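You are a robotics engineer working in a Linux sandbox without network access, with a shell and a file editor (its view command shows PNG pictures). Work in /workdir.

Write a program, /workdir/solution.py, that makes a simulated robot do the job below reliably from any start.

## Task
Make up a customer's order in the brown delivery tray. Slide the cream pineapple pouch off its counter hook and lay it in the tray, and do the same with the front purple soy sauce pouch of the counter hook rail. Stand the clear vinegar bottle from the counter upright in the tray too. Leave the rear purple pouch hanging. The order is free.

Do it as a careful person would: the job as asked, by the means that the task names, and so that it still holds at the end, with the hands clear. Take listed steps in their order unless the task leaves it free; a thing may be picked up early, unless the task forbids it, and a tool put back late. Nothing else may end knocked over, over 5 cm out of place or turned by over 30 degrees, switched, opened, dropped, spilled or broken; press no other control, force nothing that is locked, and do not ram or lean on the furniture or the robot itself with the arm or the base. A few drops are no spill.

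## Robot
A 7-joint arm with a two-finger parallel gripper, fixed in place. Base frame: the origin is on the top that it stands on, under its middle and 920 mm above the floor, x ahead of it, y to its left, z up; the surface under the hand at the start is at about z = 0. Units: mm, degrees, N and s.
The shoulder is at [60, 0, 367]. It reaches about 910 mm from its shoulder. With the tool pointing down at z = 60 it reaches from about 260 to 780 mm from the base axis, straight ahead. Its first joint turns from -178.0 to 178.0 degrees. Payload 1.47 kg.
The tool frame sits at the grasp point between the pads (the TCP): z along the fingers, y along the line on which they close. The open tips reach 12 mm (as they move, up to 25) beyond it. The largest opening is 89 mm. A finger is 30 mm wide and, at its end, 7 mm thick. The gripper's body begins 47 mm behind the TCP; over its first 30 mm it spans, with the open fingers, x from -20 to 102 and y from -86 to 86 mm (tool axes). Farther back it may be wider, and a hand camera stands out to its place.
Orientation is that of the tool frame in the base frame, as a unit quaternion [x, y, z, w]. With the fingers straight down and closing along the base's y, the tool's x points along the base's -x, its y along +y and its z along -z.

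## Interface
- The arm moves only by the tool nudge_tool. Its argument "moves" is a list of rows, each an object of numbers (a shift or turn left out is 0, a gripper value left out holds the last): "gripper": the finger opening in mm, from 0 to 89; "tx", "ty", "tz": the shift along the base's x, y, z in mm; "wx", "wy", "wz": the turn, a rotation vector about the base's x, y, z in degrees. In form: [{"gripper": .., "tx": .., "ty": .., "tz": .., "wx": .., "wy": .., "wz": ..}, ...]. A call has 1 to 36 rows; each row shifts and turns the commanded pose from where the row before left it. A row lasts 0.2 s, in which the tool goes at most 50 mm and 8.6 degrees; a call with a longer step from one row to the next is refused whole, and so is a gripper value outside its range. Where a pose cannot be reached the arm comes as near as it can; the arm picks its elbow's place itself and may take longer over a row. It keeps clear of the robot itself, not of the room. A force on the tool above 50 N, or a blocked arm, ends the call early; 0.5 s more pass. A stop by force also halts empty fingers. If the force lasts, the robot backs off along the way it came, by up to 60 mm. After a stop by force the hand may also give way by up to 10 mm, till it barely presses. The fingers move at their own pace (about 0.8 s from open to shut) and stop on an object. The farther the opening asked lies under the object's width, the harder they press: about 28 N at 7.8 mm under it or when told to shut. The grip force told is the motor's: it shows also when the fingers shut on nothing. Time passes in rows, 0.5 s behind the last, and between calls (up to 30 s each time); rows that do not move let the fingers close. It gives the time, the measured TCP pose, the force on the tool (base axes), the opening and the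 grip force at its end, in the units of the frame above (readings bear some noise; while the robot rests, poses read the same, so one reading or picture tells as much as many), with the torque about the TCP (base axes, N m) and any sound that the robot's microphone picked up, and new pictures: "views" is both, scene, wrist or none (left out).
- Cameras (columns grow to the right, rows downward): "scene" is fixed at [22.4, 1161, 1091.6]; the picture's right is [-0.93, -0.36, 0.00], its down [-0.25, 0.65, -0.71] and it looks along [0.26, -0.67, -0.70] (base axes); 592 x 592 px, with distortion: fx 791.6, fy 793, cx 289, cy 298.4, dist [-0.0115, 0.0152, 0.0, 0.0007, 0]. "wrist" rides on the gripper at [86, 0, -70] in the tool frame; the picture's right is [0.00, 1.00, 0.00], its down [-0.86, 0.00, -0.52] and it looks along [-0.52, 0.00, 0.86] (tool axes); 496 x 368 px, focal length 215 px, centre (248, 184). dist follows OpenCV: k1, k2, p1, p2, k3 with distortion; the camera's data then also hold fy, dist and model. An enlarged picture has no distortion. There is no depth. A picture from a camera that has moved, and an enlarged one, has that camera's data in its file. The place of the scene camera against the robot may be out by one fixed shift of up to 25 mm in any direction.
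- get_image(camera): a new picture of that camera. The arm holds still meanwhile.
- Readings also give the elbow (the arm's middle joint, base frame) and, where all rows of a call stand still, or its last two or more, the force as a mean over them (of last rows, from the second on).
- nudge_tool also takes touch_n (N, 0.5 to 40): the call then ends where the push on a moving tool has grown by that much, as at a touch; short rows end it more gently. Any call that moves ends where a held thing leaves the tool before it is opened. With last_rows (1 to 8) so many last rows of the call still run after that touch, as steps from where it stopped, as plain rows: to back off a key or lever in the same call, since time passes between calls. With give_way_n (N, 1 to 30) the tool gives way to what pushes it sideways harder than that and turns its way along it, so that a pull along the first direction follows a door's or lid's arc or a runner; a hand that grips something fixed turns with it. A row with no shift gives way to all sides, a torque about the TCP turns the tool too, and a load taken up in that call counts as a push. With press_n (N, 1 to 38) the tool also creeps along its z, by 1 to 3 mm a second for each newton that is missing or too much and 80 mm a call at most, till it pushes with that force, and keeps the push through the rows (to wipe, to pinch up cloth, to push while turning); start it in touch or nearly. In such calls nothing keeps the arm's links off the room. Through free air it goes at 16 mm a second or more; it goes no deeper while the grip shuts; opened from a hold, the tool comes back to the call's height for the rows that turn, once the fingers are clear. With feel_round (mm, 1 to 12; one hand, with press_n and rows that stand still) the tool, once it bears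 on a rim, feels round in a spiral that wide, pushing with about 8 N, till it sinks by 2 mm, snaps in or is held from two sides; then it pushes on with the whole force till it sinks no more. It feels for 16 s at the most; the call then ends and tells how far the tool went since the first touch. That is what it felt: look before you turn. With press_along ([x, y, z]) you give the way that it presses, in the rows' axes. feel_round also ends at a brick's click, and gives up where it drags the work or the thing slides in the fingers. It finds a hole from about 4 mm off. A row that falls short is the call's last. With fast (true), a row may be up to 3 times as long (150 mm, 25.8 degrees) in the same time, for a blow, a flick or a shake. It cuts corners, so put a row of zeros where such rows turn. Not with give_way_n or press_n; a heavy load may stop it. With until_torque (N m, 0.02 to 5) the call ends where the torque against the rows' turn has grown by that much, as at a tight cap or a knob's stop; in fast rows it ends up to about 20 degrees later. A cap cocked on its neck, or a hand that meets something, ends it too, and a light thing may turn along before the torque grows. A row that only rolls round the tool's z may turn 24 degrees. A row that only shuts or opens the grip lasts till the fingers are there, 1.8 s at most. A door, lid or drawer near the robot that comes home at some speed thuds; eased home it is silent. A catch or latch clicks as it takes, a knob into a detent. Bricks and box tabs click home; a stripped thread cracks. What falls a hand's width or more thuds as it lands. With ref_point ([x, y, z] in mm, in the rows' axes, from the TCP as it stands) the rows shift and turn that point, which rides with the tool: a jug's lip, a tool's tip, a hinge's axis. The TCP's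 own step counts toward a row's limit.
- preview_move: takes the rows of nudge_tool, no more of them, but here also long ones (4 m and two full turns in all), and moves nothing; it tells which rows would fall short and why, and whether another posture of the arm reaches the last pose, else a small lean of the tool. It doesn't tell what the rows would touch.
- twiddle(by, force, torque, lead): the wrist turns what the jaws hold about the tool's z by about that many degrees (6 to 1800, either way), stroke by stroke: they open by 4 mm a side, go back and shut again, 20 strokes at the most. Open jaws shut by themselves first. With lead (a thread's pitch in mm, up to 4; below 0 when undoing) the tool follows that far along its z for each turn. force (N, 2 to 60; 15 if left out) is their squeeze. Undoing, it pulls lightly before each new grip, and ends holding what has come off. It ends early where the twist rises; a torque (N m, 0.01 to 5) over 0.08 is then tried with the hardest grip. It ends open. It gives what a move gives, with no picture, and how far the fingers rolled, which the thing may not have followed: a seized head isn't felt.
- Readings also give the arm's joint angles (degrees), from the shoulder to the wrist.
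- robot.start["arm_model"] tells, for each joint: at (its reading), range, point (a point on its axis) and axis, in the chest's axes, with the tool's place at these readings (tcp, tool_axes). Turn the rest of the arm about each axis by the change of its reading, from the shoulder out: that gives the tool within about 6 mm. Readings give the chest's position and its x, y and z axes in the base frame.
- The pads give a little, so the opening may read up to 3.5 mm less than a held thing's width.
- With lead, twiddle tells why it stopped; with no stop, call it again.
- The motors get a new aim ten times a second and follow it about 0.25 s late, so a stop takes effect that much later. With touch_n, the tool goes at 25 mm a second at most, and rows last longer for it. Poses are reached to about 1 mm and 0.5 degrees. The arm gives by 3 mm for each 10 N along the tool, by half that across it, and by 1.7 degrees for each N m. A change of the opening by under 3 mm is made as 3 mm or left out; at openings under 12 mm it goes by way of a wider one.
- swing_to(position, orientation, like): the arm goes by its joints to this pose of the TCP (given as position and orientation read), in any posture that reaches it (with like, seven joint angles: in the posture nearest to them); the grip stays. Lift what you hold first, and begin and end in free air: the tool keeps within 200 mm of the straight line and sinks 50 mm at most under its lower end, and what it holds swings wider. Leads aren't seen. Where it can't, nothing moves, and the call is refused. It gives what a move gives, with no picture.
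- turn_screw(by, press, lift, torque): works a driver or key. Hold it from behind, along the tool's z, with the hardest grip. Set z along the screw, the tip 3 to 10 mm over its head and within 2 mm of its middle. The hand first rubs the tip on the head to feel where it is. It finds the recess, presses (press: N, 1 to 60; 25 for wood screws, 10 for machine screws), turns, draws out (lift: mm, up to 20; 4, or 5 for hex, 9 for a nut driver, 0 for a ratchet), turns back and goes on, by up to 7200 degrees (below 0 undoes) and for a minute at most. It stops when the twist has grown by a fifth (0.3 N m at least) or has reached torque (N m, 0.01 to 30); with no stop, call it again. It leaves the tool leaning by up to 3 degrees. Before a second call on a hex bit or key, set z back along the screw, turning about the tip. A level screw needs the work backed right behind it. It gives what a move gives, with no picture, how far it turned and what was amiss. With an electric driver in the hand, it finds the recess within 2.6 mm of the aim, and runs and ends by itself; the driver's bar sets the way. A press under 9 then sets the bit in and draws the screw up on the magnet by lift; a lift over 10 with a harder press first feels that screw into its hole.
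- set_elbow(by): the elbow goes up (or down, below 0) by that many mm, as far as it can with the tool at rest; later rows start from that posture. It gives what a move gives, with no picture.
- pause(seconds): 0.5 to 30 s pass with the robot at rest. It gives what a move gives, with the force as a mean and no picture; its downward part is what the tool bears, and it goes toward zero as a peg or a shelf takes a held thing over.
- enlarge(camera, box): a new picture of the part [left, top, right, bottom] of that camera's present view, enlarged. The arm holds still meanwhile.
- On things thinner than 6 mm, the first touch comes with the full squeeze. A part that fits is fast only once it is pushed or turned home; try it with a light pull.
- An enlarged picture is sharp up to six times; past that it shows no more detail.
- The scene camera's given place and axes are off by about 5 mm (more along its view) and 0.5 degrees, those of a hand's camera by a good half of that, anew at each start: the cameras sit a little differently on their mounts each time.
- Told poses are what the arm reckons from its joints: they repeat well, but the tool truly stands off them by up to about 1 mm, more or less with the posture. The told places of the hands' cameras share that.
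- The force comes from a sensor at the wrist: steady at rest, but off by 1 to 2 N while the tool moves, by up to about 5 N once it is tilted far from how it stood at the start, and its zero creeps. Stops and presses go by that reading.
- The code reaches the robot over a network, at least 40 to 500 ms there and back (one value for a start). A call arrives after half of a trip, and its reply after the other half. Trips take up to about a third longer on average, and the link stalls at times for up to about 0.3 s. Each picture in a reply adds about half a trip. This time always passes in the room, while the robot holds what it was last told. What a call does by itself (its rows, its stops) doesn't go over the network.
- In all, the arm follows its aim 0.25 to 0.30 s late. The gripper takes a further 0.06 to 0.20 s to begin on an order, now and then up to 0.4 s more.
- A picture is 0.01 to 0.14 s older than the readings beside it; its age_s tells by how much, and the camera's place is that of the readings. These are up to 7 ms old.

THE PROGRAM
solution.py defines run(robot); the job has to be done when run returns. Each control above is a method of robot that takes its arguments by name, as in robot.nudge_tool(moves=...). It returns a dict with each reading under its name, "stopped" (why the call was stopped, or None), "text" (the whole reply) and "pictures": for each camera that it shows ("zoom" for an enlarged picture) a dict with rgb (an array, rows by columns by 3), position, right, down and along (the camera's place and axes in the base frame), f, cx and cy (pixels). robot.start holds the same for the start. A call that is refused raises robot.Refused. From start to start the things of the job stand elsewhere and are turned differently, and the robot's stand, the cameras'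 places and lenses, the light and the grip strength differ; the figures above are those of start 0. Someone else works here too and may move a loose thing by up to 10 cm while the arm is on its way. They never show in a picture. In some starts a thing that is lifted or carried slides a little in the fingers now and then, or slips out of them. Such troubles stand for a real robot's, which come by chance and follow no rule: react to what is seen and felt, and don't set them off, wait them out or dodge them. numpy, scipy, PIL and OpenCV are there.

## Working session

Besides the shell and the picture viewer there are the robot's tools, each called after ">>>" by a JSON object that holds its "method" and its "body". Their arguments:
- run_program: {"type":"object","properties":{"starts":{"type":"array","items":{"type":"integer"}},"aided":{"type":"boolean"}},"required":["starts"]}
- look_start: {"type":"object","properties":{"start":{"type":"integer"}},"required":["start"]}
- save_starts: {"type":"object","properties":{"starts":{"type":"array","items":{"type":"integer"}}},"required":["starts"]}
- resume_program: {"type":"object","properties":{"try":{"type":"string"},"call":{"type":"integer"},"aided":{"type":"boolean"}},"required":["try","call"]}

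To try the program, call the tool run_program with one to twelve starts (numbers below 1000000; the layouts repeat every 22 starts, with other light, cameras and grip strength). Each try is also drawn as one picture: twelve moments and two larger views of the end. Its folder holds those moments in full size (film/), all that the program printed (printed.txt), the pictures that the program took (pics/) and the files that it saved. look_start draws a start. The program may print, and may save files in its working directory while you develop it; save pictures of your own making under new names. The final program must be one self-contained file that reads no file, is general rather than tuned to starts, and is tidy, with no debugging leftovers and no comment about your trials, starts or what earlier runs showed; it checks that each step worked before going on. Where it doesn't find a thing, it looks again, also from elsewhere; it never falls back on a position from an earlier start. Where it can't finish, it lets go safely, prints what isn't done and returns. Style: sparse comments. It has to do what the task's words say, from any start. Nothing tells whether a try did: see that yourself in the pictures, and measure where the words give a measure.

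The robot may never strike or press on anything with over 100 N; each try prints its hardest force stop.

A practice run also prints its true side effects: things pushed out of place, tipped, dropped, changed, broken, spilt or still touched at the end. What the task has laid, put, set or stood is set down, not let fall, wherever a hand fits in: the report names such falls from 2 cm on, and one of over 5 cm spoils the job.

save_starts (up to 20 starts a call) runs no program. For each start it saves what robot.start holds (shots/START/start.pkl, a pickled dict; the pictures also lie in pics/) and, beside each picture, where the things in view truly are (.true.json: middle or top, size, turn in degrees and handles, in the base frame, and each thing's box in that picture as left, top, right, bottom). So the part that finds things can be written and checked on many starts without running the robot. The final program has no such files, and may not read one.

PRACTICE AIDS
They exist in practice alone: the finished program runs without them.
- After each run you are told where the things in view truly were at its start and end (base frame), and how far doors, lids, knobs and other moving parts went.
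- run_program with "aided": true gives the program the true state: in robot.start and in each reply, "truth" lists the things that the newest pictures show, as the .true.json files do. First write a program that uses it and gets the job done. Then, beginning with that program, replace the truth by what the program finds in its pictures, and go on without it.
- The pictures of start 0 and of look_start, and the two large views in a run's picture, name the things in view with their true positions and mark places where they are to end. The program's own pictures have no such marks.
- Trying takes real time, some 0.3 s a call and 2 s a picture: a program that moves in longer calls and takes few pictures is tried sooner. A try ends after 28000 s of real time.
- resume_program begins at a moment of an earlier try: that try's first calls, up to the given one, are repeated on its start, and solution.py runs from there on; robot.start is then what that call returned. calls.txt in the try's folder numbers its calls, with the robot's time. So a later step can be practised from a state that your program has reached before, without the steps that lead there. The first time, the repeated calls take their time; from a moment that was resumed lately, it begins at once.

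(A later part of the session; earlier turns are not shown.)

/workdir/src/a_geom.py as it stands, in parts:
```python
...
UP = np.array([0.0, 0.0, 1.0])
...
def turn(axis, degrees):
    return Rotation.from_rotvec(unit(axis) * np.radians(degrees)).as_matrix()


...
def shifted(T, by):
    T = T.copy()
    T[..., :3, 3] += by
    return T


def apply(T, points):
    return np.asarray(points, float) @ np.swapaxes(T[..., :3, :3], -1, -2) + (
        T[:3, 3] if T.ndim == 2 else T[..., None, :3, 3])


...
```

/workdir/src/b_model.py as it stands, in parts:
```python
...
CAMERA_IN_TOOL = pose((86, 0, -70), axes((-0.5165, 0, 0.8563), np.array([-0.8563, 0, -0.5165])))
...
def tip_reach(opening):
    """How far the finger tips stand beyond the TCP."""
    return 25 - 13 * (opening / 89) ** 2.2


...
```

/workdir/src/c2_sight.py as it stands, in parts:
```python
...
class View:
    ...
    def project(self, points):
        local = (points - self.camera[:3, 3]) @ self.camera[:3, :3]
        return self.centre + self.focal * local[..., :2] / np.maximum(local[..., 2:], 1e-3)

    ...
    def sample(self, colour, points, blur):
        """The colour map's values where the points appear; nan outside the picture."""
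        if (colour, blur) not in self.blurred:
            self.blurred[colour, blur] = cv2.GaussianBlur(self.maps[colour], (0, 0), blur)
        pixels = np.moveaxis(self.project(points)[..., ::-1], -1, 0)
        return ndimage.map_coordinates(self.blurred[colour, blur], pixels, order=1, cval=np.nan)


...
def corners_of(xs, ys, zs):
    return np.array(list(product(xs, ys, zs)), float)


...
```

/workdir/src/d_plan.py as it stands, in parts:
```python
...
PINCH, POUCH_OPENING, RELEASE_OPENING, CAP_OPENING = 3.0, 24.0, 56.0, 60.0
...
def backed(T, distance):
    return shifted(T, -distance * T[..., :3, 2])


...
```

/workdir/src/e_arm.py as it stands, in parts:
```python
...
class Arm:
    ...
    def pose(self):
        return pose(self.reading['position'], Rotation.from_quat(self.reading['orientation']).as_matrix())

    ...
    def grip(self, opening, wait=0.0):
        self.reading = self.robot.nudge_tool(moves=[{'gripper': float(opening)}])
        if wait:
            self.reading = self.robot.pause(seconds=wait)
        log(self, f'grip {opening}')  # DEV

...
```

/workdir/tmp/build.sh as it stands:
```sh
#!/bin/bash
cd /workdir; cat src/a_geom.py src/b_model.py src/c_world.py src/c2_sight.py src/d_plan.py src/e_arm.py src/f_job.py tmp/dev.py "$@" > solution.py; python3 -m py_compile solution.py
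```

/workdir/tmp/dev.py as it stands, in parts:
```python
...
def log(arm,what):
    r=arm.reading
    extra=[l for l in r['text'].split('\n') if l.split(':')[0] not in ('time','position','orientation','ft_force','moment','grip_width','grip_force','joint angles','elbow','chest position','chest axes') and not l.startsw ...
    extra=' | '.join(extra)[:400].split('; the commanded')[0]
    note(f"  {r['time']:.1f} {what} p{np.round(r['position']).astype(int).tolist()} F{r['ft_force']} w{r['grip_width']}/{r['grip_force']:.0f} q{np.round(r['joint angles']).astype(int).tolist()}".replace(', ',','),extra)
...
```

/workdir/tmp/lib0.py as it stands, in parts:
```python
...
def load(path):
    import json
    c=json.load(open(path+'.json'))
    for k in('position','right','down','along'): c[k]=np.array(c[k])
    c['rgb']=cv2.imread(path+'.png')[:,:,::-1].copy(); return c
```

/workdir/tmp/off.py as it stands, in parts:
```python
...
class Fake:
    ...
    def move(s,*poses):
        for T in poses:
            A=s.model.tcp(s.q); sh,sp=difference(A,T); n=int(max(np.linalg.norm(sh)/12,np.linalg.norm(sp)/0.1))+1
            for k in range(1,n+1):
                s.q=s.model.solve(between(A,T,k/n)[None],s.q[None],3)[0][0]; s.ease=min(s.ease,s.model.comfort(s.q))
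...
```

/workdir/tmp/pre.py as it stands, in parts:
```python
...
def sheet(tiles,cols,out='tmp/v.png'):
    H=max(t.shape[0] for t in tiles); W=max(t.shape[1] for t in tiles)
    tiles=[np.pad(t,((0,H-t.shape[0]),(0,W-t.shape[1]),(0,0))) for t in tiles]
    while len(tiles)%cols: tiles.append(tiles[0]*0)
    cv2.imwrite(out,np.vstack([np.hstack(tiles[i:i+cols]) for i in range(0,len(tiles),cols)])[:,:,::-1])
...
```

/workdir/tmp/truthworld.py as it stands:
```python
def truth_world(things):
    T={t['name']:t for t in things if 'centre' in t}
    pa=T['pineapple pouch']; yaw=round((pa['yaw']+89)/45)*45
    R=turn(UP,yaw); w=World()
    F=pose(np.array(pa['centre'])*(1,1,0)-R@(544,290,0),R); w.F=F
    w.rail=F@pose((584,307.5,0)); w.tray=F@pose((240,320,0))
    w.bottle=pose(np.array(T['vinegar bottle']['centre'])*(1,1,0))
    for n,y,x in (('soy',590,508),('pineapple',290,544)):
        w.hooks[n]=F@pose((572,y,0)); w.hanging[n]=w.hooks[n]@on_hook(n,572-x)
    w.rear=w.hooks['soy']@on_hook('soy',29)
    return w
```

```bash
cd /workdir && cat src/e_arm.py src/f_job.py tmp/dev.py
```

```text
# ---------------------------------------------------------------- moving

def rows_between(A, B, step, spin_step):
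    shift, spin = difference(A, B)
    spin = np.degrees(spin)
    n = int(max(np.linalg.norm(shift) / step, np.linalg.norm(spin) / spin_step)) + 1
    return [dict(zip(('tx', 'ty', 'tz', 'wx', 'wy', 'wz'), (np.r_[shift, spin] / n).tolist()))] * n


class Arm:
    def __init__(self, robot):
        self.robot, self.model, self.reading = robot, Model(robot.start), robot.start

    @property
    def pose(self):
        return pose(self.reading['position'], Rotation.from_quat(self.reading['orientation']).as_matrix())

    @property
    def q(self):
        return np.radians(self.reading['joint angles'])

    @property
    def width(self):
        return self.reading['grip_width']

    def rows(self, poses, step, spin_step):
        return [row for A, B in zip([self.pose, *poses], poses) for row in rows_between(A, B, step, spin_step)]

    def reaches(self, *poses):
        text = self.robot.preview_move(moves=self.rows(poses, 1000, 170))['text']
        if 'fall short' in text: note('PREVIEW', text[:300])  # DEV
        return 'fall short' not in text

    def attempt(self, *poses, step=30.0, spin_step=6.0, **options):
        """Straight moves through the poses. Returns why the arm didn't get there, or None."""
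        rows = self.rows(poses, step, spin_step)
        for k in range(0, len(rows), 36):
            self.reading = self.robot.nudge_tool(moves=rows[k:k + 36], **options)
            log(self, 'move')  # DEV
            if self.reading['stopped']:
                return self.reading['stopped']
        shift, spin = difference(self.pose, poses[-1])
        return 'out of reach' if np.linalg.norm(shift) > 12 or np.linalg.norm(spin) > 0.12 else None

    def move(self, *poses, **options):
        why = self.attempt(*poses, **options)
        if why:
            raise Trouble(f'the arm stopped: {why}')

    def grip(self, opening, wait=0.0):
        self.reading = self.robot.nudge_tool(moves=[{'gripper': float(opening)}])
        if wait:
            self.reading = self.robot.pause(seconds=wait)
        log(self, f'grip {opening}')  # DEV

    def swing(self, way):
        """Joint moves through the postures, in hops short enough to stay on the checked line."""
        for goal in way:
            start = self.q
            hops = int(np.abs((goal - start) * (1, 1, 1, 1, 0.7, 0.7, 0.3)).max() / 0.6) + 1
            for q in np.linspace(start, goal, hops + 1)[1:]:
                T = self.model.tcp(q)
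                try:
                    self.reading = self.robot.swing_to(position=T[:3, 3].tolist(), like=np.degrees(q).tolist(),
                                                       orientation=Rotation.from_matrix(T[:3, :3]).as_quat().tolist())
                except self.robot.Refused:
                    note('REFUSED')  # DEV
                    self.move(*self.model.tcp(np.linspace(self.q, q, 5)[1:]))
                log(self, f'swing dq {np.degrees(np.abs(self.q - q).max()):.1f}')  # DEV
                if self.reading['stopped']:
                    raise Trouble(f'the arm stopped: {self.reading["stopped"]}')


# ---------------------------------------------------------------- the job

class Job:
    def __init__(self, robot):
        self.robot, self.arm, self.world = robot, Arm(robot), World()
        self.gain, self.mount, self.scene_error = None, np.eye(4), np.eye(4)
        self.rear_out = None

    # Looking

    def hand_view(self):
        picture = self.robot.get_image(camera='wrist')['pictures']['wrist']
        view = View(picture, self.gain)
        view.camera = view.camera @ self.mount
        keep(picture, view)  # DEV
        return view

    def scene_view(self):
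        view = View(self.robot.get_image(camera='scene')['pictures']['scene'])
        view.camera = self.scene_error @ view.camera
        return view

    def look(self, target, distance, *angles, right=np.zeros(3)):
        """The hand camera's view of the target from the first (azimuth, elevation) that is in reach."""
        eyes = viewpoints(self.world, target, distance, *angles)
        for way in plan_look(self.arm, self.world.obstacles(), target, eyes, right):
            self.arm.swing(way)
            return self.hand_view()
        raise Trouble('no place to look from')

    def overview(self, attempt=0):
        angles = [(0, 66), (20, 66), (-20, 66), (0, 56)]
        angles = angles[attempt % 4:] + angles[:attempt % 4]
        return self.look(apply(self.world.rail, (-225, 0, 60)), 620, *angles, right=self.world.rail[:3, 1])

    def find_counter(self):
        """The rail and the tray, roughly, from the fixed camera."""
        views = [View(self.robot.start['pictures']['scene'])]
        for _ in range(3):
            (rail, rail_mark), (tray, tray_mark) = find_rail(views), find_tray(views)
            note('coarse', round(rail_mark, 2), round(tray_mark, 2))  # DEV
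            if rail_mark > SEEN['rail'] and tray_mark > SEEN['tray']:
                self.world.rail, self.world.tray = rail, tray
                return
            here = self.arm.pose
            self.arm.attempt(shifted(here, 70 * UP - 0.12 * here[:3, 3] * (1, 1, 0)))
            views = [self.scene_view(), self.hand_view()]
        raise Trouble("the hook rail and the tray can't be seen")

    def survey(self):
        world = self.world
        self.find_counter()
        for attempt in range(4):
            view = self.overview(attempt)
            if attempt == 0:
                self.gain, self.mount = view.gain, mount_error([view, View(self.robot.start['pictures']['wrist'])])
                view.camera = view.camera @ self.mount
            (rail, rail_mark), (tray, tray_mark) = fit_rail(view, world.rail), fit_tray(view, world.tray, 130)
            note('fine', round(rail_mark, 2), round(tray_mark, 2), self.mount[:3, 3])  # DEV
            if rail_mark < SEEN['rail'] or tray_mark < SEEN['tray']:
                continue
            world.rail, world.tray = rail, tray
            scene = self.scene_view()
            seen, mark = fit_tray(scene, tray, 70)
            note('scene tray', round(mark, 2), seen[:3, 3] - tray[:3, 3])  # DEV
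            self.scene_error = tray @ np.linalg.inv(seen) @ self.scene_error
            self.find_bottle(view)
            for name in POUCHES:
                found = find_hook(view, rail, name)
                if found:
                    self.hang(name, *found)
            tell(world)  # DEV
            if len(world.hooks) == len(POUCHES) and world.bottle is not None:
                return
        raise Trouble("the things of the order can't all be seen")

    def hang(self, name, hook, out):
        self.world.hooks[name], self.world.hanging[name] = hook, hook @ on_hook(name, out)
        if name == 'soy':
            self.world.rear = hook @ on_hook(name, out - POUCH_PITCH)

    def find_bottle(self, view, near=None, reach=600):
        cap = find_cap(view, CAP_MIDDLE, apply(self.world.rail, (-200, 0, 0)) if near is None else near, reach)
        if cap is not None:
            self.world.bottle = pose(cap * (1, 1, 0))
        return cap is not None

    def cap_offset(self):
        """How far across its view the hand camera sees the cap from where it should be; None if it isn't there."""
        view, cap = self.hand_view(), apply(self.world.bottle, CAP_MIDDLE * UP)
        pattern, across = cap_pattern(view, cap), view.camera[:3, :2].T
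        by, mark = search(lambda by: contrast(pattern, pose(cap + by @ across)), (0, 0), (14, 14))
        note('cap offset', by, round(mark, 2))  # DEV
        return by @ across if mark > 0.3 and np.linalg.norm(by) < 10 else None

    def tray_moved(self):
        view, tray = self.scene_view(), self.world.tray
        seen, mark = fit_tray(view, tray, 120)
        shift, spin = difference(tray, seen)
        moved = (np.linalg.norm(shift) + TRAY_HALF[1] * np.linalg.norm(spin) > 14
                 and mark > refine(tray_pattern(view, tray, 3, 7), tray, (5, 5, 1))[1] + 0.1)
        note('tray check', shift, round(np.degrees(spin[2]), 1), round(mark, 2), moved)  # DEV
        if moved:
            self.world.tray = seen
        return moved

    def measure_pouch(self, name):
        """The hook from its front, and the pouch's place along it from the side."""
        world = self.world
        hook = world.hooks[name]
        hole = apply(world.hanging[name], POUCHES[name]['hole'])
        out = apply(np.linalg.inv(hook), hole) @ OUTWARD - WIRE[0] @ OUTWARD
        target = hole - 35 * hook[:3, 0] - 30 * UP
        side = -1 if name == 'soy' else 1
        view = self.look(target, 270, (0, 60), (0, 48), (0, 72), (-15, 60), (15, 60))
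        front = fit_hook(view, hook, out, (6, 14, 3))
        view = self.look(target, 270, (side * 52, 38), (side * 52, 50), (side * 40, 38), (-side * 45, 45))
        beside = fit_hook(view, hook, out, (6, 14, 3))
        if front is None or beside is None:
            raise Trouble(f"the {name} pouch's hook can't be seen")
        out, shows = fit_pouch(view, beside, name)
        if not shows:
            raise Trouble(f"the {name} pouch isn't on its hook")
        self.hang(name, front, out + (beside[:3, 3] - front[:3, 3]) @ front[:3, :3] @ OUTWARD)
        tell(world)  # DEV

    # The bottle

    def approach_bottle(self):
        """Brings the open fingers before the cap; returns the grip."""
        arm, world = self.arm, self.world
        for _ in range(4):
            cap = apply(world.bottle, CAP_MIDDLE * UP)
            if not self.find_bottle(self.look(cap, 300, (0, 48), (40, 48), (-40, 48), (0, 35)), cap, 160):
                raise Trouble("the bottle isn't where it was")
            tell(world)  # DEV
            for way, grip in plan_bottle_grip(arm, world):
                arm.swing(way)
                if arm.reaches(grip, shifted(grip, 15 * UP)):
                    break
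            else:
                raise Trouble('no free way to the bottle')
            offset = self.cap_offset()
            if offset is not None:
                world.bottle = shifted(world.bottle, offset * (1, 1, 0))
                return shifted(grip, offset * (1, 1, 0))
            note('BOTTLE MOVED')  # DEV
        raise Trouble("the bottle doesn't stay put")

    def holds_cap(self):
        if abs(self.arm.width - CAP_WIDTH) > 4:
            raise Trouble("the bottle isn't in the fingers")

    def place_bottle(self):
        arm, world = self.arm, self.world
        arm.grip(CAP_OPENING)
        grip = self.approach_bottle()
        arm.move(grip, step=10, touch_n=8)
        arm.grip(0, wait=0.6)
        self.holds_cap()
        held = np.linalg.inv(arm.pose) @ world.bottle
        self.tray_moved()
        for _ in range(3):
            path = next((p for p in plan_carry(arm.model, world, held, arm.q) if arm.reaches(*p)), None)
            if path is None:
                raise Trouble('no free way for the bottle')
            arm.move(path[0], step=10)
            self.holds_cap()
            arm.move(*path[1:-1], step=20, spin_step=4)
            self.holds_cap()
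            if not self.tray_moved():
                break
        arm.attempt(shifted(path[-1], 12 * UP), step=5, touch_n=4) or arm.attempt(shifted(path[-1], -16 * UP), step=1.5, touch_n=3)
        self.holds_cap()
        world.bottle = pose((arm.pose @ held)[:3, 3] * (1, 1, 0) + TRAY_FLOOR * UP)
        note('foot', (arm.pose @ held)[:3, 3])  # DEV
        arm.grip(CAP_OPENING)
        arm.move(backed(arm.pose, 70))
        if self.cap_offset() is None:
            note("the bottle doesn't stand")

    # The pouches

    def holds_pouch(self, name):
        if self.arm.width < 0.6:
            raise Trouble(f"the {name} pouch isn't in the fingers")

    def unhook(self, name):
        arm, world = self.arm, self.world
        arm.grip(POUCH_OPENING)
        self.measure_pouch(name)
        for way, grip, slide, held in plan_pouch_grip(arm, world, name):
            arm.swing(way)
            if arm.reaches(grip, *slide):
                break
        else:
            raise Trouble(f'no free way to the {name} pouch')
        arm.move(grip, step=10, touch_n=10)
        arm.grip(PINCH, wait=1.0)
        snap(self.robot, grip[:3, 3], 100)  # DEV
        for T in slide:
            self.holds_pouch(name)
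            arm.move(T, step=4, touch_n=10)
        self.holds_pouch(name)
        del world.hanging[name]
        return held

    def lay(self, name, held):
        arm, world = self.arm, self.world
        self.tray_moved()
        for _ in range(3):
            for way, path, flat in plan_lay(arm, world, name, held):
                arm.swing(way)
                self.holds_pouch(name)
                if arm.reaches(*path[1:], *withdrawal(path[-1], flat)):
                    break
            else:
                raise Trouble(f'no free way to lay the {name} pouch')
            if not self.tray_moved():
                break
        note('flat', flat[:3, 3], azimuth(flat[:3, 2]), flat[2, 0])  # DEV
        arm.move(*path[1:], step=12)
        self.holds_pouch(name)
        snap(self.robot, flat[:3, 3], 150)  # DEV
        loose, clear, away = withdrawal(path[-1], flat)
        arm.grip(POUCH_OPENING)
        arm.move(loose, clear, step=8)
        arm.grip(RELEASE_OPENING)
        self.hand_view(); FLATS.append((len(KEPT)-1,name,flat,world.tray)); pickle.dump(FLATS,open('flats.pkl','wb'))  # DEV
        arm.move(away, step=10)
        world.lying[name] = flat

    def run(self):
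        self.survey()
        self.place_bottle()
        for name in POUCHES:
            self.lay(name, self.unhook(name))
            self.look(self.world.tray[:3, 3], 420, (0, 80), (180, 80), (0, 65))  # DEV
        self.arm.grip(89)
        self.overview()


def run(robot):
    try:
        Job(robot).run()
    except Trouble as trouble:
        print(f'Not done: {trouble}.')
        note('TROUBLE', trouble)  # DEV
        robot.get_image(camera='scene'); robot.get_image(camera='wrist')  # DEV


np.set_printoptions(precision=1,suppress=True,linewidth=170)
LOG=open('log.txt','w')
def note(*a):
    print(*a,file=LOG,flush=True)
def log(arm,what):
    r=arm.reading
    extra=[l for l in r['text'].split('\n') if l.split(':')[0] not in ('time','position','orientation','ft_force','moment','grip_width','grip_force','joint angles','elbow','chest position','chest axes') and not l.startswith('joints allow') and not l.startswith('mean force')]
    extra=' | '.join(extra)[:400].split('; the commanded')[0]
    note(f"  {r['time']:.1f} {what} p{np.round(r['position']).astype(int).tolist()} F{r['ft_force']} w{r['grip_width']}/{r['grip_force']:.0f} q{np.round(r['joint angles']).astype(int).tolist()}".replace(', ',','),extra)
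def dproj(c,P):
    d=np.asarray(P,float)-c['position']; z=d@c['along']
    return np.stack([c['cx']+c['f']*(d@c['right'])/z,c['cy']+c.get('fy',c['f'])*(d@c['down'])/z],-1)
def snap(robot,P,r,cam='scene'):
    c=robot.start['pictures']['scene'] if cam=='scene' else robot.get_image(camera='wrist')['pictures']['wrist']
    u=dproj(c,P); h=c['f']*r/((np.asarray(P)-c['position'])@c['along']); H,W=c['rgb'].shape[:2]
    u=np.clip(u,h,(W-h,H-h))
    rep=robot.enlarge(camera=cam,box=[float(v) for v in (u[0]-h,u[1]-h,u[0]+h,u[1]+h)])
    if 'truth' in rep: note('    truth',[(t['name'][:3],[int(v) for v in t['centre']],t.get('tilt')) for t in rep['truth'] if 'centre' in t and t['name'][:3] in ('soy','pin','vin')])
    return rep
import pickle
KEPT=[]
def keep(picture,view):
    KEPT.append((picture,view.camera,view.gain)); note('   view',len(KEPT)-1)
    pickle.dump(KEPT,open('views.pkl','wb'))
def tell(w):
    note('  world rail',w.rail[:2,3],round(azimuth(w.rail[:3,0]),1),'tray',w.tray[:2,3],round(azimuth(w.tray[:3,0]),1),'bottle',None if w.bottle is None else w.bottle[:2,3],
         {n:(h[:2,3],round(azimuth(h[:3,0]),1)) for n,h in w.hooks.items()},{n:h[:3,3] for n,h in w.hanging.items()})
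FLATS=[]
```

```bash
cd /workdir && cat tmp/pre.py tmp/rel.py tmp/sum.py tmp/offall.sh; ls runs | tail -30; tail -60 runs/026_start48/log.txt | cut -c1-200
```

```text
import pickle,json,time,sys,glob
exec(''.join(open(f).read() for f in ('src/a_geom.py','src/b_model.py','src/c_world.py','src/c2_sight.py','src/d_plan.py','tmp/truthworld.py')))
np.set_printoptions(precision=1,suppress=True,linewidth=170)
def loadpic(path):
    c=json.load(open(path+'.json')); c['rgb']=cv2.imread(path+'.png')[:,:,::-1].copy(); return c
def err(T,truth,half=False):
    E=np.linalg.inv(truth)@T; a=azimuth(E[:3,0])
    if half and abs(a)>90: a=(a+90)%180-90
    return np.array([E[0,3],E[1,3],a])
def shot(s):
    return pickle.load(open(f'shots/{s}/start.pkl','rb')),truth_world(json.load(open(f'shots/{s}/pics/000_scene.true.json'))['things'])
def draw_boxes(im,v,boxes,k,col=(255,0,0)):
    for T,half,r in boxes:
        P=apply(T,np.array(list(product((-1,1),repeat=3)))*half)
        for a in range(8):
            for b in (1,2,4):
                if not a&b:
                    seg=np.linspace(P[a],P[a|b],30); seg=seg[(seg-v.camera[:3,3])@v.camera[:3,2]>20]
                    if len(seg)>1: cv2.polylines(im,[(((v.project(seg)+0.5)*k-0.5)*16).astype(np.int32)],False,col,1,cv2.LINE_AA,4)
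def big(pic,k): return cv2.resize(pic['rgb'],None,fx=k,fy=k,interpolation=cv2.INTER_CUBIC)
def sheet(tiles,cols,out='tmp/v.png'):
    H=max(t.shape[0] for t in tiles); W=max(t.shape[1] for t in tiles)
    tiles=[np.pad(t,((0,H-t.shape[0]),(0,W-t.shape[1]),(0,0))) for t in tiles]
    while len(tiles)%cols: tiles.append(tiles[0]*0)
    cv2.imwrite(out,np.vstack([np.hstack(tiles[i:i+cols]) for i in range(0,len(tiles),cols)])[:,:,::-1])
def paint(pic,v,keys=('rail','tray','cap','soy','pineapple')):
    out=np.repeat(pic['rgb'].mean(2,keepdims=True)*0.35,3,2)
    for k in keys:
        c=dict(rail=(0,255,0),tray=(60,120,255),cap=(255,255,0),soy=(255,0,255),pineapple=(255,60,0),cream=(0,255,255),wire=(255,255,255))[k]
        m=v.maps[k][...,None]; out=out*(1-m)+m*c
    return out.astype(np.uint8)
def looks(s):
    pics,truth,first=pickle.load(open(f'runs/013_start{s}/looks.pkl','rb')); return pics,shot(s)[1],first
LS=(0,4,13,15,17,19,26,33)
exec(open('tmp/pre.py').read())
tiles=[]
for d in sorted(glob.glob(f'runs/{sys.argv[1]}_start*'),key=lambda d:int(d.split('start')[1])):
    try: K=pickle.load(open(d+'/views.pkl','rb')); F=pickle.load(open(d+'/flats.pkl','rb'))
    except Exception: continue
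    for k,*_ in F:
        t=cv2.resize(K[k][0]['rgb'][:330,50:446],None,fx=0.5,fy=0.5,interpolation=cv2.INTER_AREA); cv2.putText(t,d.split('start')[1],(3,14),0,0.5,(255,0,0)); tiles.append(t)
sheet(tiles,8)
import sys,glob,re
for d in sorted(glob.glob(f'/workdir/runs/{sys.argv[1]}_start*'),key=lambda d:int(d.split('start')[1])):
    L=open(d+'/log.txt').read().split('\n'); out=[]
    for l in L:
        if re.search(r'TROUBLE|MOVED|REFUSED|PREVIEW|stand|True|CLING|RETRY|LOST',l): out.append(l.strip()[:170])
        elif re.search(r'\] \S',l.split(' q[')[-1]) and ' q[' in l: out.append(re.sub(r' q\[.*?\]','',l.strip())[:200])
    W=[float(m.group(1)) for l in L for m in [re.search(r' w([\d.]+)/(\d+)',l)] if m and int(m.group(2))>8]
    W=[w for i,w in enumerate(W) if i==0 or abs(w-W[i-1])>0.35]
    print(d.split('/')[-1],'w',W,*['\n     '+o for o in out if 'touch' not in o or len(sys.argv)>2], open(d+'/printed.txt').read().strip())
#!/bin/bash
cd /workdir; export OMP_NUM_THREADS=1 OPENBLAS_NUM_THREADS=1
python3 tmp/off.py ${1:-0} $(seq 0 2 21) > tmp/o1.txt 2>&1 & python3 tmp/off.py ${1:-0} $(seq 1 2 21) > tmp/o2.txt 2>&1; wait; sort -n tmp/o1.txt tmp/o2.txt
015_start41
015_start46
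015_start54
015_start63
016_start13
016_start63
017_start13
018_start13
019_start13
020_start13
021_start13
022_start13
023_start13
024_start13
025_start40
025_start42
025_start43
025_start44
025_start45
025_start47
025_start48
025_start49
025_start50
025_start51
025_start52
025_start53
026_start40
026_start44
026_start45
026_start48
  world rail [338.4 630.8] 89.9 tray [329.1 290.2] -90.0 bottle [502.2 234.6] {'soy': (array([ 60.4, 618.7]), np.float64(90.1)), 'pineapple': (array([359.1, 623.5]), np.float64(90.1))} {'soy': array([
  66.7 swing dq 3.4 p[88,484,374] F[-0.1,0.5,0.1] w23.6/0 q[75,-10,6,126,23,49,-20] 
  69.0 swing dq 2.4 p[27,554,344] F[-0.4,0.1,-0.1] w23.6/0 q[91,5,2,114,-2,46,-85] 
  73.0 move p[27,554,273] F[-0.1,0.4,-0.1] w23.6/0 q[90,10,3,120,-3,35,-84] 
  76.6 grip 3.0 p[28,555,274] F[0.2,1.1,2.5] w4.8/25 q[90,10,3,120,-3,35,-84] 
  79.9 move p[27,516,278] F[-0.6,0.3,-1.7] w1.5/23 q[90,11,4,111,-1,57,-86] 
  83.2 move p[28,471,282] F[-0.1,0.3,-2.0] w1.5/24 q[89,3,5,121,-1,56,-86] 
  85.5 move p[28,445,283] F[-0.4,0.2,-2.2] w1.5/24 q[88,9,6,111,0,74,-86] 
  87.2 move p[28,434,289] F[0.0,0.0,-2.5] w1.5/24 q[88,15,6,103,0,86,-86] 
  89.2 move p[27,416,303] F[0.0,0.1,-1.9] w1.5/23 q[88,11,6,106,0,87,-86] 
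  92.3 move p[29,387,333] F[0.3,0.3,-2.0] w1.5/24 q[87,-8,7,123,2,75,-87] 
tray check [ 0. -0.  0.] 0.0 0.9 False
  97.2 swing dq 9.8 p[240,344,279] F[0.1,0.4,-1.9] w1.5/24 q[69,-2,-10,126,5,70,-123] 
  99.1 swing dq 1.4 p[388,190,226] F[0.0,0.4,-1.9] w1.5/24 q[33,3,-8,129,9,64,-160] 
tray check [ 0.5 -0.6  0. ] 0.1 0.75 False
flat [389.1 290.3  17. ] 90.03934886338257 -0.9999999999999998
  105.6 move p[390,329,66] F[-0.1,0.6,-0.3] w1.5/24 q[40,35,1,114,13,47,-149] 
  107.6 grip 24.0 p[390,329,66] F[0.1,0.6,0.0] w23.9/0 q[40,36,1,113,13,47,-149] 
  110.9 move p[410,356,132] F[-0.4,0.0,-0.2] w23.9/0 q[40,32,2,106,11,58,-145] 
  112.3 grip 56.0 p[411,356,132] F[-0.4,0.1,-0.2] w56.0/0 q[40,32,2,106,11,58,-145] 
   view 6
  114.7 move p[412,356,182] F[-0.1,0.3,0.0] w56.0/0 q[40,27,0,104,12,64,-145] 
  116.6 swing dq 5.4 p[388,219,321] F[-0.3,0.4,-0.3] w56.0/0 q[28,-6,-5,125,19,72,-152] 
   view 7
  118.6 grip 24.0 p[389,219,321] F[-0.1,0.5,-0.2] w23.9/0 q[28,-6,-5,125,19,72,-152] 
  121.0 swing dq 3.0 p[412,442,393] F[-0.4,0.8,0.0] w23.9/0 q[35,7,4,107,46,62,-136] 
   view 8
  123.6 swing dq 10.2 p[339,453,364] F[0.2,0.4,0.3] w23.9/0 q[46,2,11,112,4,54,-136] 
  125.4 swing dq 1.9 p[265,510,410] F[-0.3,0.4,-0.2] w23.9/0 q[76,-4,0,118,-37,46,-137] 
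   view 9
  world rail [338.4 630.8] 89.9 tray [329.1 290.2] -90.0 bottle [502.2 234.6] {'soy': (array([ 60.4, 618.7]), np.float64(90.1)), 'pineapple': (array([360.8, 620.8]), np.float64(89.9))} {'pineapple': a
  128.9 swing dq 2.3 p[310,548,369] F[-0.1,0.3,-0.3] w23.9/0 q[69,9,-2,107,-4,42,-140] 
  130.6 swing dq 1.6 p[394,585,347] F[-0.1,0.8,-0.1] w23.9/0 q[56,22,1,96,28,38,-141] 
  134.8 move p[394,585,278] F[0.0,0.3,0.3] w23.9/1 q[54,26,4,100,31,30,-147] 
  138.6 grip 3.0 p[394,585,279] F[0.9,1.8,2.4] w4.8/25 q[54,26,4,100,31,30,-146] 
  142.5 move p[394,538,285] F[0.4,0.0,-1.5] w1.5/23 q[63,35,-7,76,5,70,-124] 
  146.8 move p[394,474,289] F[0.2,0.4,-1.7] w1.5/24 q[61,23,-8,93,3,64,-127] 
  149.1 move p[393,449,291] F[-0.4,0.3,-0.7] w1.5/23 q[65,29,-11,83,-3,80,-124] 
  150.6 move p[393,440,298] F[0.2,0.4,-1.1] w1.5/24 q[66,36,-12,72,-6,93,-124] 
  152.7 move p[394,421,310] F[-0.1,0.2,-1.5] w1.5/24 q[66,32,-12,76,-7,92,-124] 
  155.8 move p[393,391,341] F[0.0,0.2,-1.1] w1.5/24 q[62,15,-12,95,-3,78,-128] 
tray check [-0.  -0.1  0. ] -0.0 0.9 False
  160.1 swing dq 3.2 p[352,302,270] F[0.1,0.6,-1.6] w1.5/23 q[60,-3,-12,129,-4,58,-131] 
  161.8 swing dq 1.8 p[272,207,189] F[-0.2,0.5,-1.2] w1.5/23 q[52,-20,-8,162,-4,38,-133] 
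tray check [ 0.1 -0.2  0. ] 0.0 0.84 False
flat [239.1 290.2  15. ] 90.03934886338257 -0.9999999999999998
  167.9 move p[272,332,51] F[0.2,0.6,-0.3] w1.5/24 q[61,30,0,127,-15,41,-106] 
  169.9 grip 24.0 p[272,332,51] F[0.1,0.4,-0.3] w23.9/0 q[61,30,0,127,-15,41,-106] 
  173.2 move p[273,381,116] F[0.0,0.1,-0.5] w23.9/0 q[61,26,4,118,-12,55,-107] 
  174.7 grip 56.0 p[273,381,116] F[0.1,0.0,-0.5] w56.0/0 q[61,27,4,118,-12,55,-107] 
   view 10
  177.3 move p[272,380,167] F[0.1,0.3,-0.4] w56.0/0 q[60,20,5,117,-11,62,-107] 
  178.8 swing dq 0.7 p[298,303,273] F[-0.3,0.4,-0.3] w56.0/0 q[53,1,3,123,-6,73,-117] 
  180.5 swing dq 0.5 p[380,200,317] F[-0.3,0.6,-0.2] w56.0/0 q[19,-12,0,132,25,69,-140] 
   view 11
  182.6 grip 89 p[380,200,317] F[-0.3,0.8,-0.1] w88.7/0 q[19,-12,0,132,24,69,-140] 
  185.5 swing dq 2.5 p[380,230,400] F[0.0,0.4,0.2] w88.7/0 q[23,-14,2,120,19,79,-50] 
  188.3 swing dq 0.4 p[366,246,484] F[0.1,0.5,-0.1] w88.7/0 q[31,-16,0,108,12,88,40] 
  191.1 swing dq 2.8 p[339,247,567] F[0.1,0.6,-0.1] w88.7/0 q[35,-18,2,96,6,98,130] 
   view 12
```

```bash
cd /workdir && cat > tmp/cling.py <<'EOF'
exec(open('tmp/pre.py').read())
items=[]
for d in sorted(glob.glob('runs/025_start*')+glob.glob('runs/026_start*')):
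    K=pickle.load(open(d+'/views.pkl','rb')); F=pickle.load(open(d+'/flats.pkl','rb'))
    for k,name,flat,tray in F: items.append((d[5:],name,K[k]))
K=pickle.load(open('runs/015_start13/views.pkl','rb')); items.append(('015_13','pineapple',K[9]))
tiles=[]
for tag,name,(pic,cam,gain) in items:
    v=View(pic,gain); v.camera=cam
    tool=cam@np.linalg.inv(CAMERA_IN_TOOL); o=56; tip=tip_reach(o)
    vals=[]
    im=pic['rgb'].copy()
    for s in (-1,1):
        P=apply(tool,corners_of((-9,0,9),(s*o/2,),np.linspace(tip-28,tip-5,5)))
        vals.append(v.sample('dark',P,0.8))
        for u in v.project(P): cv2.circle(im,tuple(int(round(x)) for x in u),1,(0,255,0),-1)
    B=apply(tool,corners_of((14,),(-o/2-4,o/2+4),np.linspace(tip-28,tip-5,5)))
    ref=v.sample('dark',B,0.8)
    print(tag,name,np.round(np.median(vals[0]),2),np.round(np.median(vals[1]),2),'ref',np.round(np.median(ref),2),'min',np.round(np.percentile(vals,25,axis=1)*100))
    if tag in ('025_start44','015_13','026_start48','025_start40'):
        t=cv2.resize(im[100:368,100:400],None,fx=1.3,fy=1.3); cv2.putText(t,tag+name,(3,14),0,0.5,(255,0,0)); tiles.append(t)
sheet(tiles,4)
EOF
python3 tmp/cling.py
```

```text
025_start40 soy 0.49 0.53 ref 0.41 min [47. 50.]
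025_start40 pineapple 0.49 0.49 ref 0.51 min [48. 46.]
025_start42 soy 0.53 0.46 ref 0.58 min [51. 42.]
025_start42 pineapple 0.47 0.47 ref 0.51 min [45. 41.]
025_start43 soy 0.44 0.33 ref 0.43 min [43. 24.]
025_start43 pineapple 0.45 0.28 ref 0.51 min [45. 21.]
025_start44 soy 0.48 0.5 ref 0.43 min [47. 20.]
025_start44 pineapple 0.5 0.52 ref 0.56 min [49. 51.]
025_start45 soy 0.51 0.46 ref 0.4 min [49. 45.]
025_start45 pineapple 0.5 0.42 ref 0.58 min [50. 42.]
025_start47 soy 0.51 0.49 ref 0.46 min [49. 48.]
025_start47 pineapple 0.53 0.44 ref 0.61 min [52. 43.]
025_start48 soy 0.45 0.54 ref 0.52 min [45. 53.]
025_start48 pineapple 0.54 0.57 ref 0.64 min [52. 56.]
025_start49 soy 0.52 0.48 ref 0.45 min [52. 47.]
025_start49 pineapple 0.58 0.64 ref 0.64 min [56. 63.]
025_start50 soy 0.45 0.45 ref 0.45 min [43. 28.]
025_start50 pineapple 0.47 0.47 ref 0.51 min [45. 18.]
025_start51 soy 0.45 0.53 ref 0.45 min [35. 51.]
025_start51 pineapple 0.44 0.48 ref 0.5 min [28. 46.]
025_start52 soy 0.4 0.5 ref 0.49 min [19. 49.]
025_start52 pineapple 0.41 0.57 ref 0.58 min [28. 55.]
025_start53 soy 0.49 0.48 ref 0.45 min [47. 42.]
025_start53 pineapple 0.45 0.41 ref 0.48 min [43. 25.]
026_start40 soy 0.52 0.57 ref 0.42 min [50. 56.]
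026_start40 pineapple 0.5 0.47 ref 0.51 min [48. 46.]
026_start44 soy 0.51 0.47 ref 0.44 min [50. 46.]
026_start44 pineapple 0.51 0.48 ref 0.61 min [50. 47.]
026_start45 soy 0.52 0.45 ref 0.42 min [50. 44.]
026_start45 pineapple 0.47 0.42 ref 0.56 min [47. 41.]
026_start48 soy 0.47 0.55 ref 0.52 min [46. 54.]
026_start48 pineapple 0.5 0.56 ref 0.59 min [48. 55.]
015_13 pineapple 0.05 0.41 ref 0.23 min [ 4. 40.]
```

View /workdir/tmp/v.png

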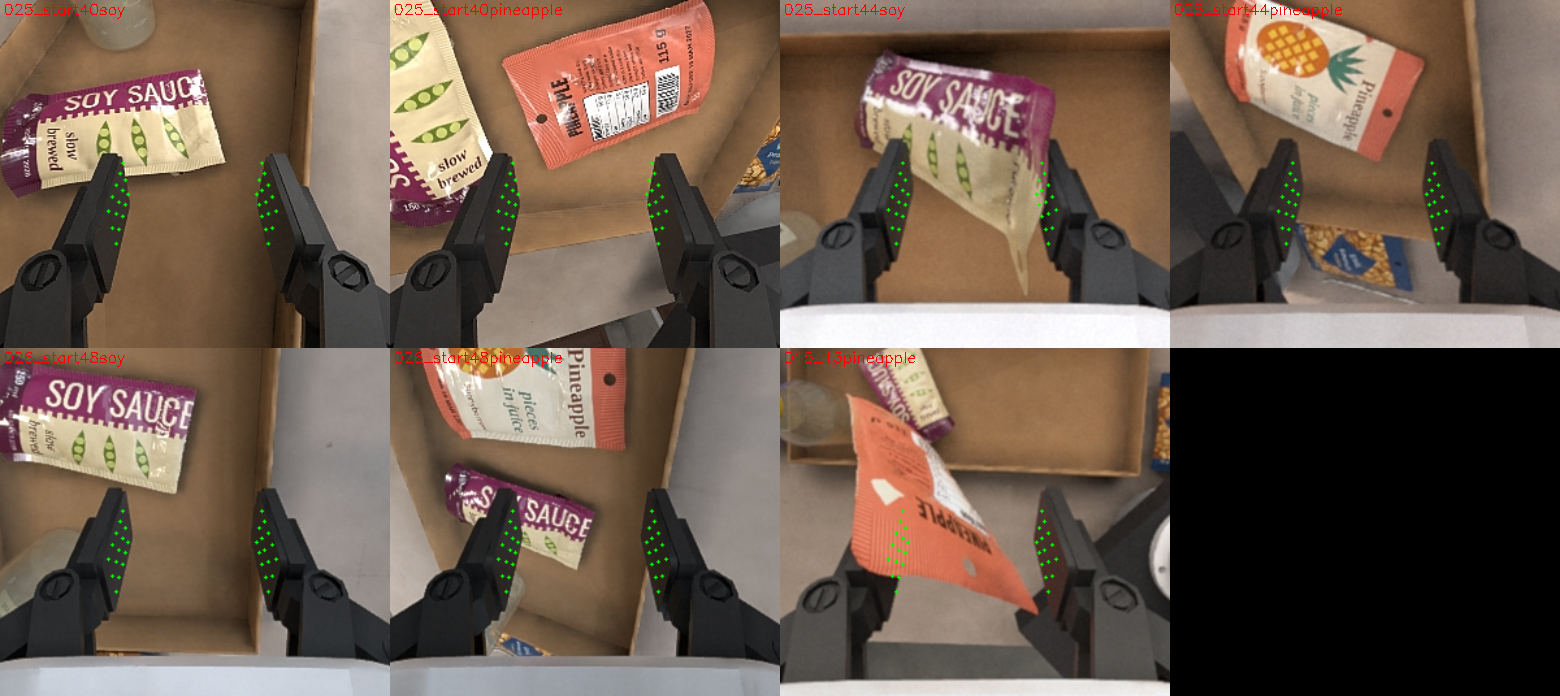

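```bash
cd /workdir && ls -t tmp | head -20; grep -n "" runs/025_start44/calls.txt | sed -n 40,62p | cut -c1-220; grep -n -A14 "^flat" runs/025_start44/log.txt | head -20 | cut -c1-200; sed -n 80,94p runs/015_start13/calls.txt | cut -c1-200
```

```text
v.png
cling.py
rel.py
o1.txt
o2.txt
off.py
sum.py
dev.py
x_stuck.py
dbg.py
grips.py
x_lib.py
f_job_015.py
offall.sh
s6.py
build.sh
s9.py
truthworld.py
s8.py
s10.py
40:40 73.2 s preview_move
41:41 76.9 s nudge_tool
42:42 78.4 s nudge_tool
43:43 80.2 s pause
44:44 80.6 s enlarge
45:45 83.4 s nudge_tool
46:46 86.3 s nudge_tool
47:47 88.6 s nudge_tool
48:48 90.2 s nudge_tool
49:49 92.7 s nudge_tool
50:50 95.5 s nudge_tool
51:51 95.9 s get_image
52:52 99.2 s swing_to
53:53 101.5 s swing_to
54:54 103.8 s swing_to
55:55 104.2 s preview_move
56:56 104.5 s get_image
57:57 110.3 s nudge_tool
58:58 110.7 s enlarge
59:59 112.3 s nudge_tool
60:60 113.8 s nudge_tool
61:61 115.3 s nudge_tool
62:62 117.3 s nudge_tool
58:flat [288.9 379.5  17. ] -90.5884776120541 -0.9999999999999999
59-  110.3 move p[297,341,66] F[0.9,-0.6,-0.6] w1.5/25 q[70,25,-4,140,-95,34,158] 
60-  112.3 grip 24.0 p[296,342,66] F[0.7,-0.5,-0.6] w23.9/0 q[70,25,-4,140,-95,33,159] 
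61-  113.8 move p[285,340,80] F[0.8,-0.4,-0.9] w23.9/0 q[71,21,-3,142,-92,34,156] 
62-  115.3 grip 56.0 p[285,341,80] F[0.6,-0.5,-1.0] w55.7/0 q[70,21,-3,142,-92,34,156] 
63-  117.3 move p[248,339,124] F[1.0,-0.3,-1.0] w55.7/0 q[73,11,1,148,-81,38,148] 
64-   view 6
65-  119.8 move p[249,340,174] F[0.7,-0.5,-1.3] w55.7/0 q[72,1,2,150,-70,40,137] 
66-  121.8 swing dq 4.9 p[140,359,314] F[0.6,-0.4,-1.6] w55.7/0 q[86,-11,4,131,-23,72,141] 
67-   view 7
68-  123.8 grip 24.0 p[140,360,315] F[0.7,-0.7,-1.2] w23.9/0 q[86,-10,4,131,-23,73,141] 
69-  126.2 swing dq 4.2 p[397,343,393] F[1.1,-0.6,0.5] w23.6/0 q[68,-4,-5,119,-45,69,145] 
70-   view 8
71-  130.9 swing dq 1.1 p[384,357,373] F[0.7,-0.6,0.9] w23.6/0 q[68,4,1,115,-51,79,32] 
72-   view 9
--
87:flat [242.1 199.9  15. ] -15.588477612054092 -0.9999999999999999
88-  174.5 move p[292,221,51] F[-1.4,0.8,-1.2] w1.5/12 q[38,21,0,146,33,30,-68] 
89-  176.5 grip 24.0 p[292,221,51] F[-0.8,0.4,-0.6] w23.9/0 q[38,21,0,146,33,30,-68] 
90-  177.9 move p[297,219,68] F[-0.8,0.3,-0.7] w23.9/0 q[38,18,-1,146,30,33,-66] 
80 130.2 s get_image
81 133.5 s swing_to
82 134.8 s swing_to
83 136.1 s swing_to
84 136.1 s preview_move
85 136.2 s get_image
86 141.7 s nudge_tool
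87 141.8 s enlarge
88 143.0 s nudge_tool
89 144.2 s nudge_tool
90 145.4 s nudge_tool
91 148.4 s nudge_tool
92 150.4 s swing_to
93 150.4 s get_image
94 151.7 s nudge_tool
```

```bash
cd /workdir && cat tmp/x_stuck.py tmp/x_lib.py; grep -n "" runs/025_start44/calls.txt | sed -n 57,68p | cut -c1-220;  grep -n -A12 "^flat" runs/015_start13/log.txt | tail -13 | cut -c1-200
```

```text
def run(robot):
    arm=Arm(robot); T=arm.pose
    def test(label):
        arm.move(backed(T,45),step=10); robot.enlarge(camera='wrist',box=[110,70,386,346]); log(arm,'film '+label); arm.move(T,step=10)
    def about(axis,deg): return pose(T[:3,3],turn(axis,deg)@T[:3,:3])
    test('none')
    arm.move(about(T[:3,2],25),about(T[:3,2],-25),T); test('roll')
    arm.move(shifted(T,20*T[:3,0]+10*UP),shifted(T,-20*T[:3,0]+10*UP),T); test('side')
    arm.grip(0); arm.grip(56); test('regrip')
    y=T[:3,1]*(1,1,0)
    arm.move(shifted(T,20*y),shifted(T,-20*y),T); test('along')
    arm.move(backed(T,-18),step=5,touch_n=8); arm.move(T); test('down')
def rebuild(arm,name,centre,az,end):
    best=(1e9,)
    for yaw in (az,az+180):
        for side,pitch,offset,flip,slope,f in product((-1,1),range(20,91,7),(27,35),(-1,1),(50,65,80),(1,-1)):
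            flat=pose(centre,turn(UP,yaw)@turn((0,1,0),90*f))
            held=pinch(name,side,pitch,offset,flip)
            if held is None: continue
            p=drape(name,held,flat,slope); sh,sp=difference(arm.pose,p[0]); e=np.linalg.norm(sh)+100*np.linalg.norm(sp)+np.linalg.norm(p[-1][:3,3]-end)
            if e<best[0]: best=(e,held,flat,slope,p,(side,pitch,offset,flip))
    note(best[0],best[3],best[5]); note(apply(np.linalg.inv(best[1]),[(x,0,z) for x in (-15,15) for z in (25,-13)]))
    return best[1:5]
def drape2(name, held, flat, slope, last=30):
    half = POUCHES[name]['half']
    tool = flat @ np.linalg.inv(held)
    pads = apply(tool, (0, 0, 12))
    along = flat[:3,2]
    hinge = np.cross(along, UP)
    length = (pads - flat[:3, 3]) @ along + half[2]
    foot = np.array([*(pads - (length + 5) * along)[:2], TRAY_FLOOR])
    poses = []
    for lean, bend, rise in ((90, 90, 45), (90, 90, 4), (68, (150 + slope) / 2.6, 4), (45, (78 + slope) / 2, 6), (24, slope, 12), (0, slope, last)):
        at = foot + turn(hinge, lean) @ along * length + rise * UP
        poses.append(pose(at, turn(hinge, bend)) @ pose(-pads) @ tool)
    return poses
57:57 110.3 s nudge_tool
58:58 110.7 s enlarge
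59:59 112.3 s nudge_tool
60:60 113.8 s nudge_tool
61:61 115.3 s nudge_tool
62:62 117.3 s nudge_tool
63:63 117.7 s get_image
64:64 119.8 s nudge_tool
65:65 121.8 s swing_to
66:66 122.1 s get_image
67:67 123.8 s nudge_tool
68:68 126.2 s swing_to
--
84:flat [320.7 -19.9  15. ] 120.09445626864931 1.0
85-  141.7 move p[313,40,45] F[-0.1,1.4,1.8] w1.5/24 q[18,16,0,158,-72,26,81] 
86-  143.0 grip 24.0 p[313,40,45] F[0.0,1.0,1.2] w24.1/0 q[18,16,0,158,-72,26,81] 
87-  144.2 move p[311,48,61] F[0.0,0.2,1.0] w24.1/0 q[18,12,2,160,-66,28,76] 
88-  145.4 grip 56.0 p[311,47,62] F[0.0,0.5,0.8] w55.9/0 q[18,12,2,160,-65,28,76] 
89-  148.4 move p[307,71,162] F[0.1,0.5,0.4] w55.9/0 q[24,-15,8,165,-32,44,49] 
90-  150.4 swing dq 3.0 p[309,135,312] F[-0.3,0.6,-0.4] w55.9/0 q[48,-39,0,156,-29,67,103] 
91-   view 9
92-  151.7 grip 89 p[310,135,312] F[-0.3,0.5,-0.6] w88.8/0 q[48,-39,0,156,-29,67,103] 
93-  154.6 swing dq 0.6 p[350,125,448] F[-0.3,0.9,1.0] w88.8/0 q[52,-35,-10,130,-24,86,0] 
94-  157.4 swing dq 1.3 p[358,73,568] F[-0.2,0.3,0.5] w88.8/0 q[53,-32,-20,104,-18,105,-105] 
95-   view 10
```

```bash
cd /workdir && cat > tmp/x_stuck.py <<'EOF'
def run(robot):
    arm=Arm(robot); T=arm.pose
    def about(deg): return pose(T[:3,3],turn(T[:3,2],deg)@T[:3,:3])
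    def film(label): robot.enlarge(camera='wrist',box=[110,70,386,346]); log(arm,'film '+label)
    arm.grip(24)
    for k in range(3):
        arm.move(backed(T,55),step=10); film('back')
        arm.grip(PINCH); film('shut')
        arm.grip(PINCH,wait=0.5)
        print(arm.width,arm.reading['grip_force'])
        if arm.reading['grip_force']<4: break
        arm.move(T,step=10)
        arm.grip(40)
        arm.move(about(25),about(-25),T,spin_step=8); film('rolled')
    arm.grip(56); arm.move(shifted(arm.pose,50*UP)); film('end')
EOF
tmp/build.sh tmp/x_stuck.py
```

```text
(no output)
```

>>> {"method": "resume_program", "body": {"try": "025_start44", "call": 61}}

```text
start 44: the program ran to its end; ended at 144 s after 20 calls; force stops 0; side effects: none; picture: runs/027_start44/film.png
truly, at the start (base frame, mm): soy sauce pouch middle [508.0, 597.0, 194.0], turned -89.0 degrees; delivery tray top [240.0, 320.0, 4.0], turned 0.0 degrees; pineapple pouch middle [544.0, 290.0, 216.0], turned -89.0 degrees; vinegar bottle middle [575.0, 143.0, 94.0], turned 2.0 degrees; third counter hook middle [486.0, 290.0, 294.0], turned -90.0 degrees; bottle cap middle [575.0, 143.0, 183.0], turned 2.0 degrees; spare hook middle [237.0, -76.0, 9.0], turned 36.0 degrees; peanut bag middle [199.0, 0.0, 10.0], turned -92.0 degrees
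truly, at the end (base frame, mm): soy sauce pouch middle [311.0, 366.0, 13.0]; delivery tray top [240.0, 320.0, 4.0], turned 0.0 degrees; pineapple pouch middle [544.0, 290.0, 216.0], turned -89.0 degrees; vinegar bottle middle [190.0, 489.0, 98.0], turned 62.0 degrees; bottle cap middle [190.0, 489.0, 187.0], turned 62.0 degrees; delivery tray middle [240.0, 320.0, 20.0], turned 0.0 degrees; third counter hook middle [486.0, 290.0, 294.0], turned -90.0 degrees; coconut milk pouch middle [225.0, 650.0, 9.0], turned -84.0 degrees; peanut bag middle [199.0, 0.0, 10.0], turned -92.0 degrees; soy sauce pouch middle [542.0, 597.0, 192.0], turned -85.0 degrees; first counter hook middle [486.0, 590.0, 294.0], turned -90.0 degrees; spare hook middle [237.0, -76.0, 9.0], turned 36.0 degrees
1.5 24.6
4.0 0.0
```

>>> {"method": "resume_program", "body": {"try": "015_start13", "call": 90}}

```text
start 13: the program ran to its end; ended at 167 s after 20 calls; force stops 0; side effects: none; picture: runs/028_start13/film.png
truly, at the start (base frame, mm): soy sauce pouch middle [781.0, 63.0, 194.0], turned -134.0 degrees; delivery tray top [396.0, 57.0, 4.0], turned -45.0 degrees; pineapple pouch middle [590.0, -179.0, 216.0], turned -134.0 degrees; vinegar bottle middle [221.0, -407.0, 94.0], turned -12.0 degrees; third counter hook middle [549.0, -139.0, 294.0], turned -135.0 degrees; bottle cap middle [221.0, -407.0, 183.0], turned -12.0 degrees
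truly, at the end (base frame, mm): soy sauce pouch middle [451.0, 126.0, 13.0]; delivery tray top [396.0, 57.0, 4.0], turned -45.0 degrees; pineapple pouch middle [324.0, 15.0, 11.0]; vinegar bottle middle [475.0, 215.0, 98.0], turned 78.0 degrees; delivery tray middle [396.0, 57.0, 20.0], turned -45.0 degrees; bottle cap middle [475.0, 215.0, 187.0], turned 78.0 degrees; peanut bag middle [141.0, -141.0, 10.0], turned -137.0 degrees; spare hook middle [114.0, -221.0, 9.0], turned -9.0 degrees; third counter hook middle [548.0, -139.0, 295.0], turned -135.0 degrees; coconut milk pouch middle [619.0, 301.0, 9.0], turned -129.0 degrees
1.5 24.5
4.1 0.1
```

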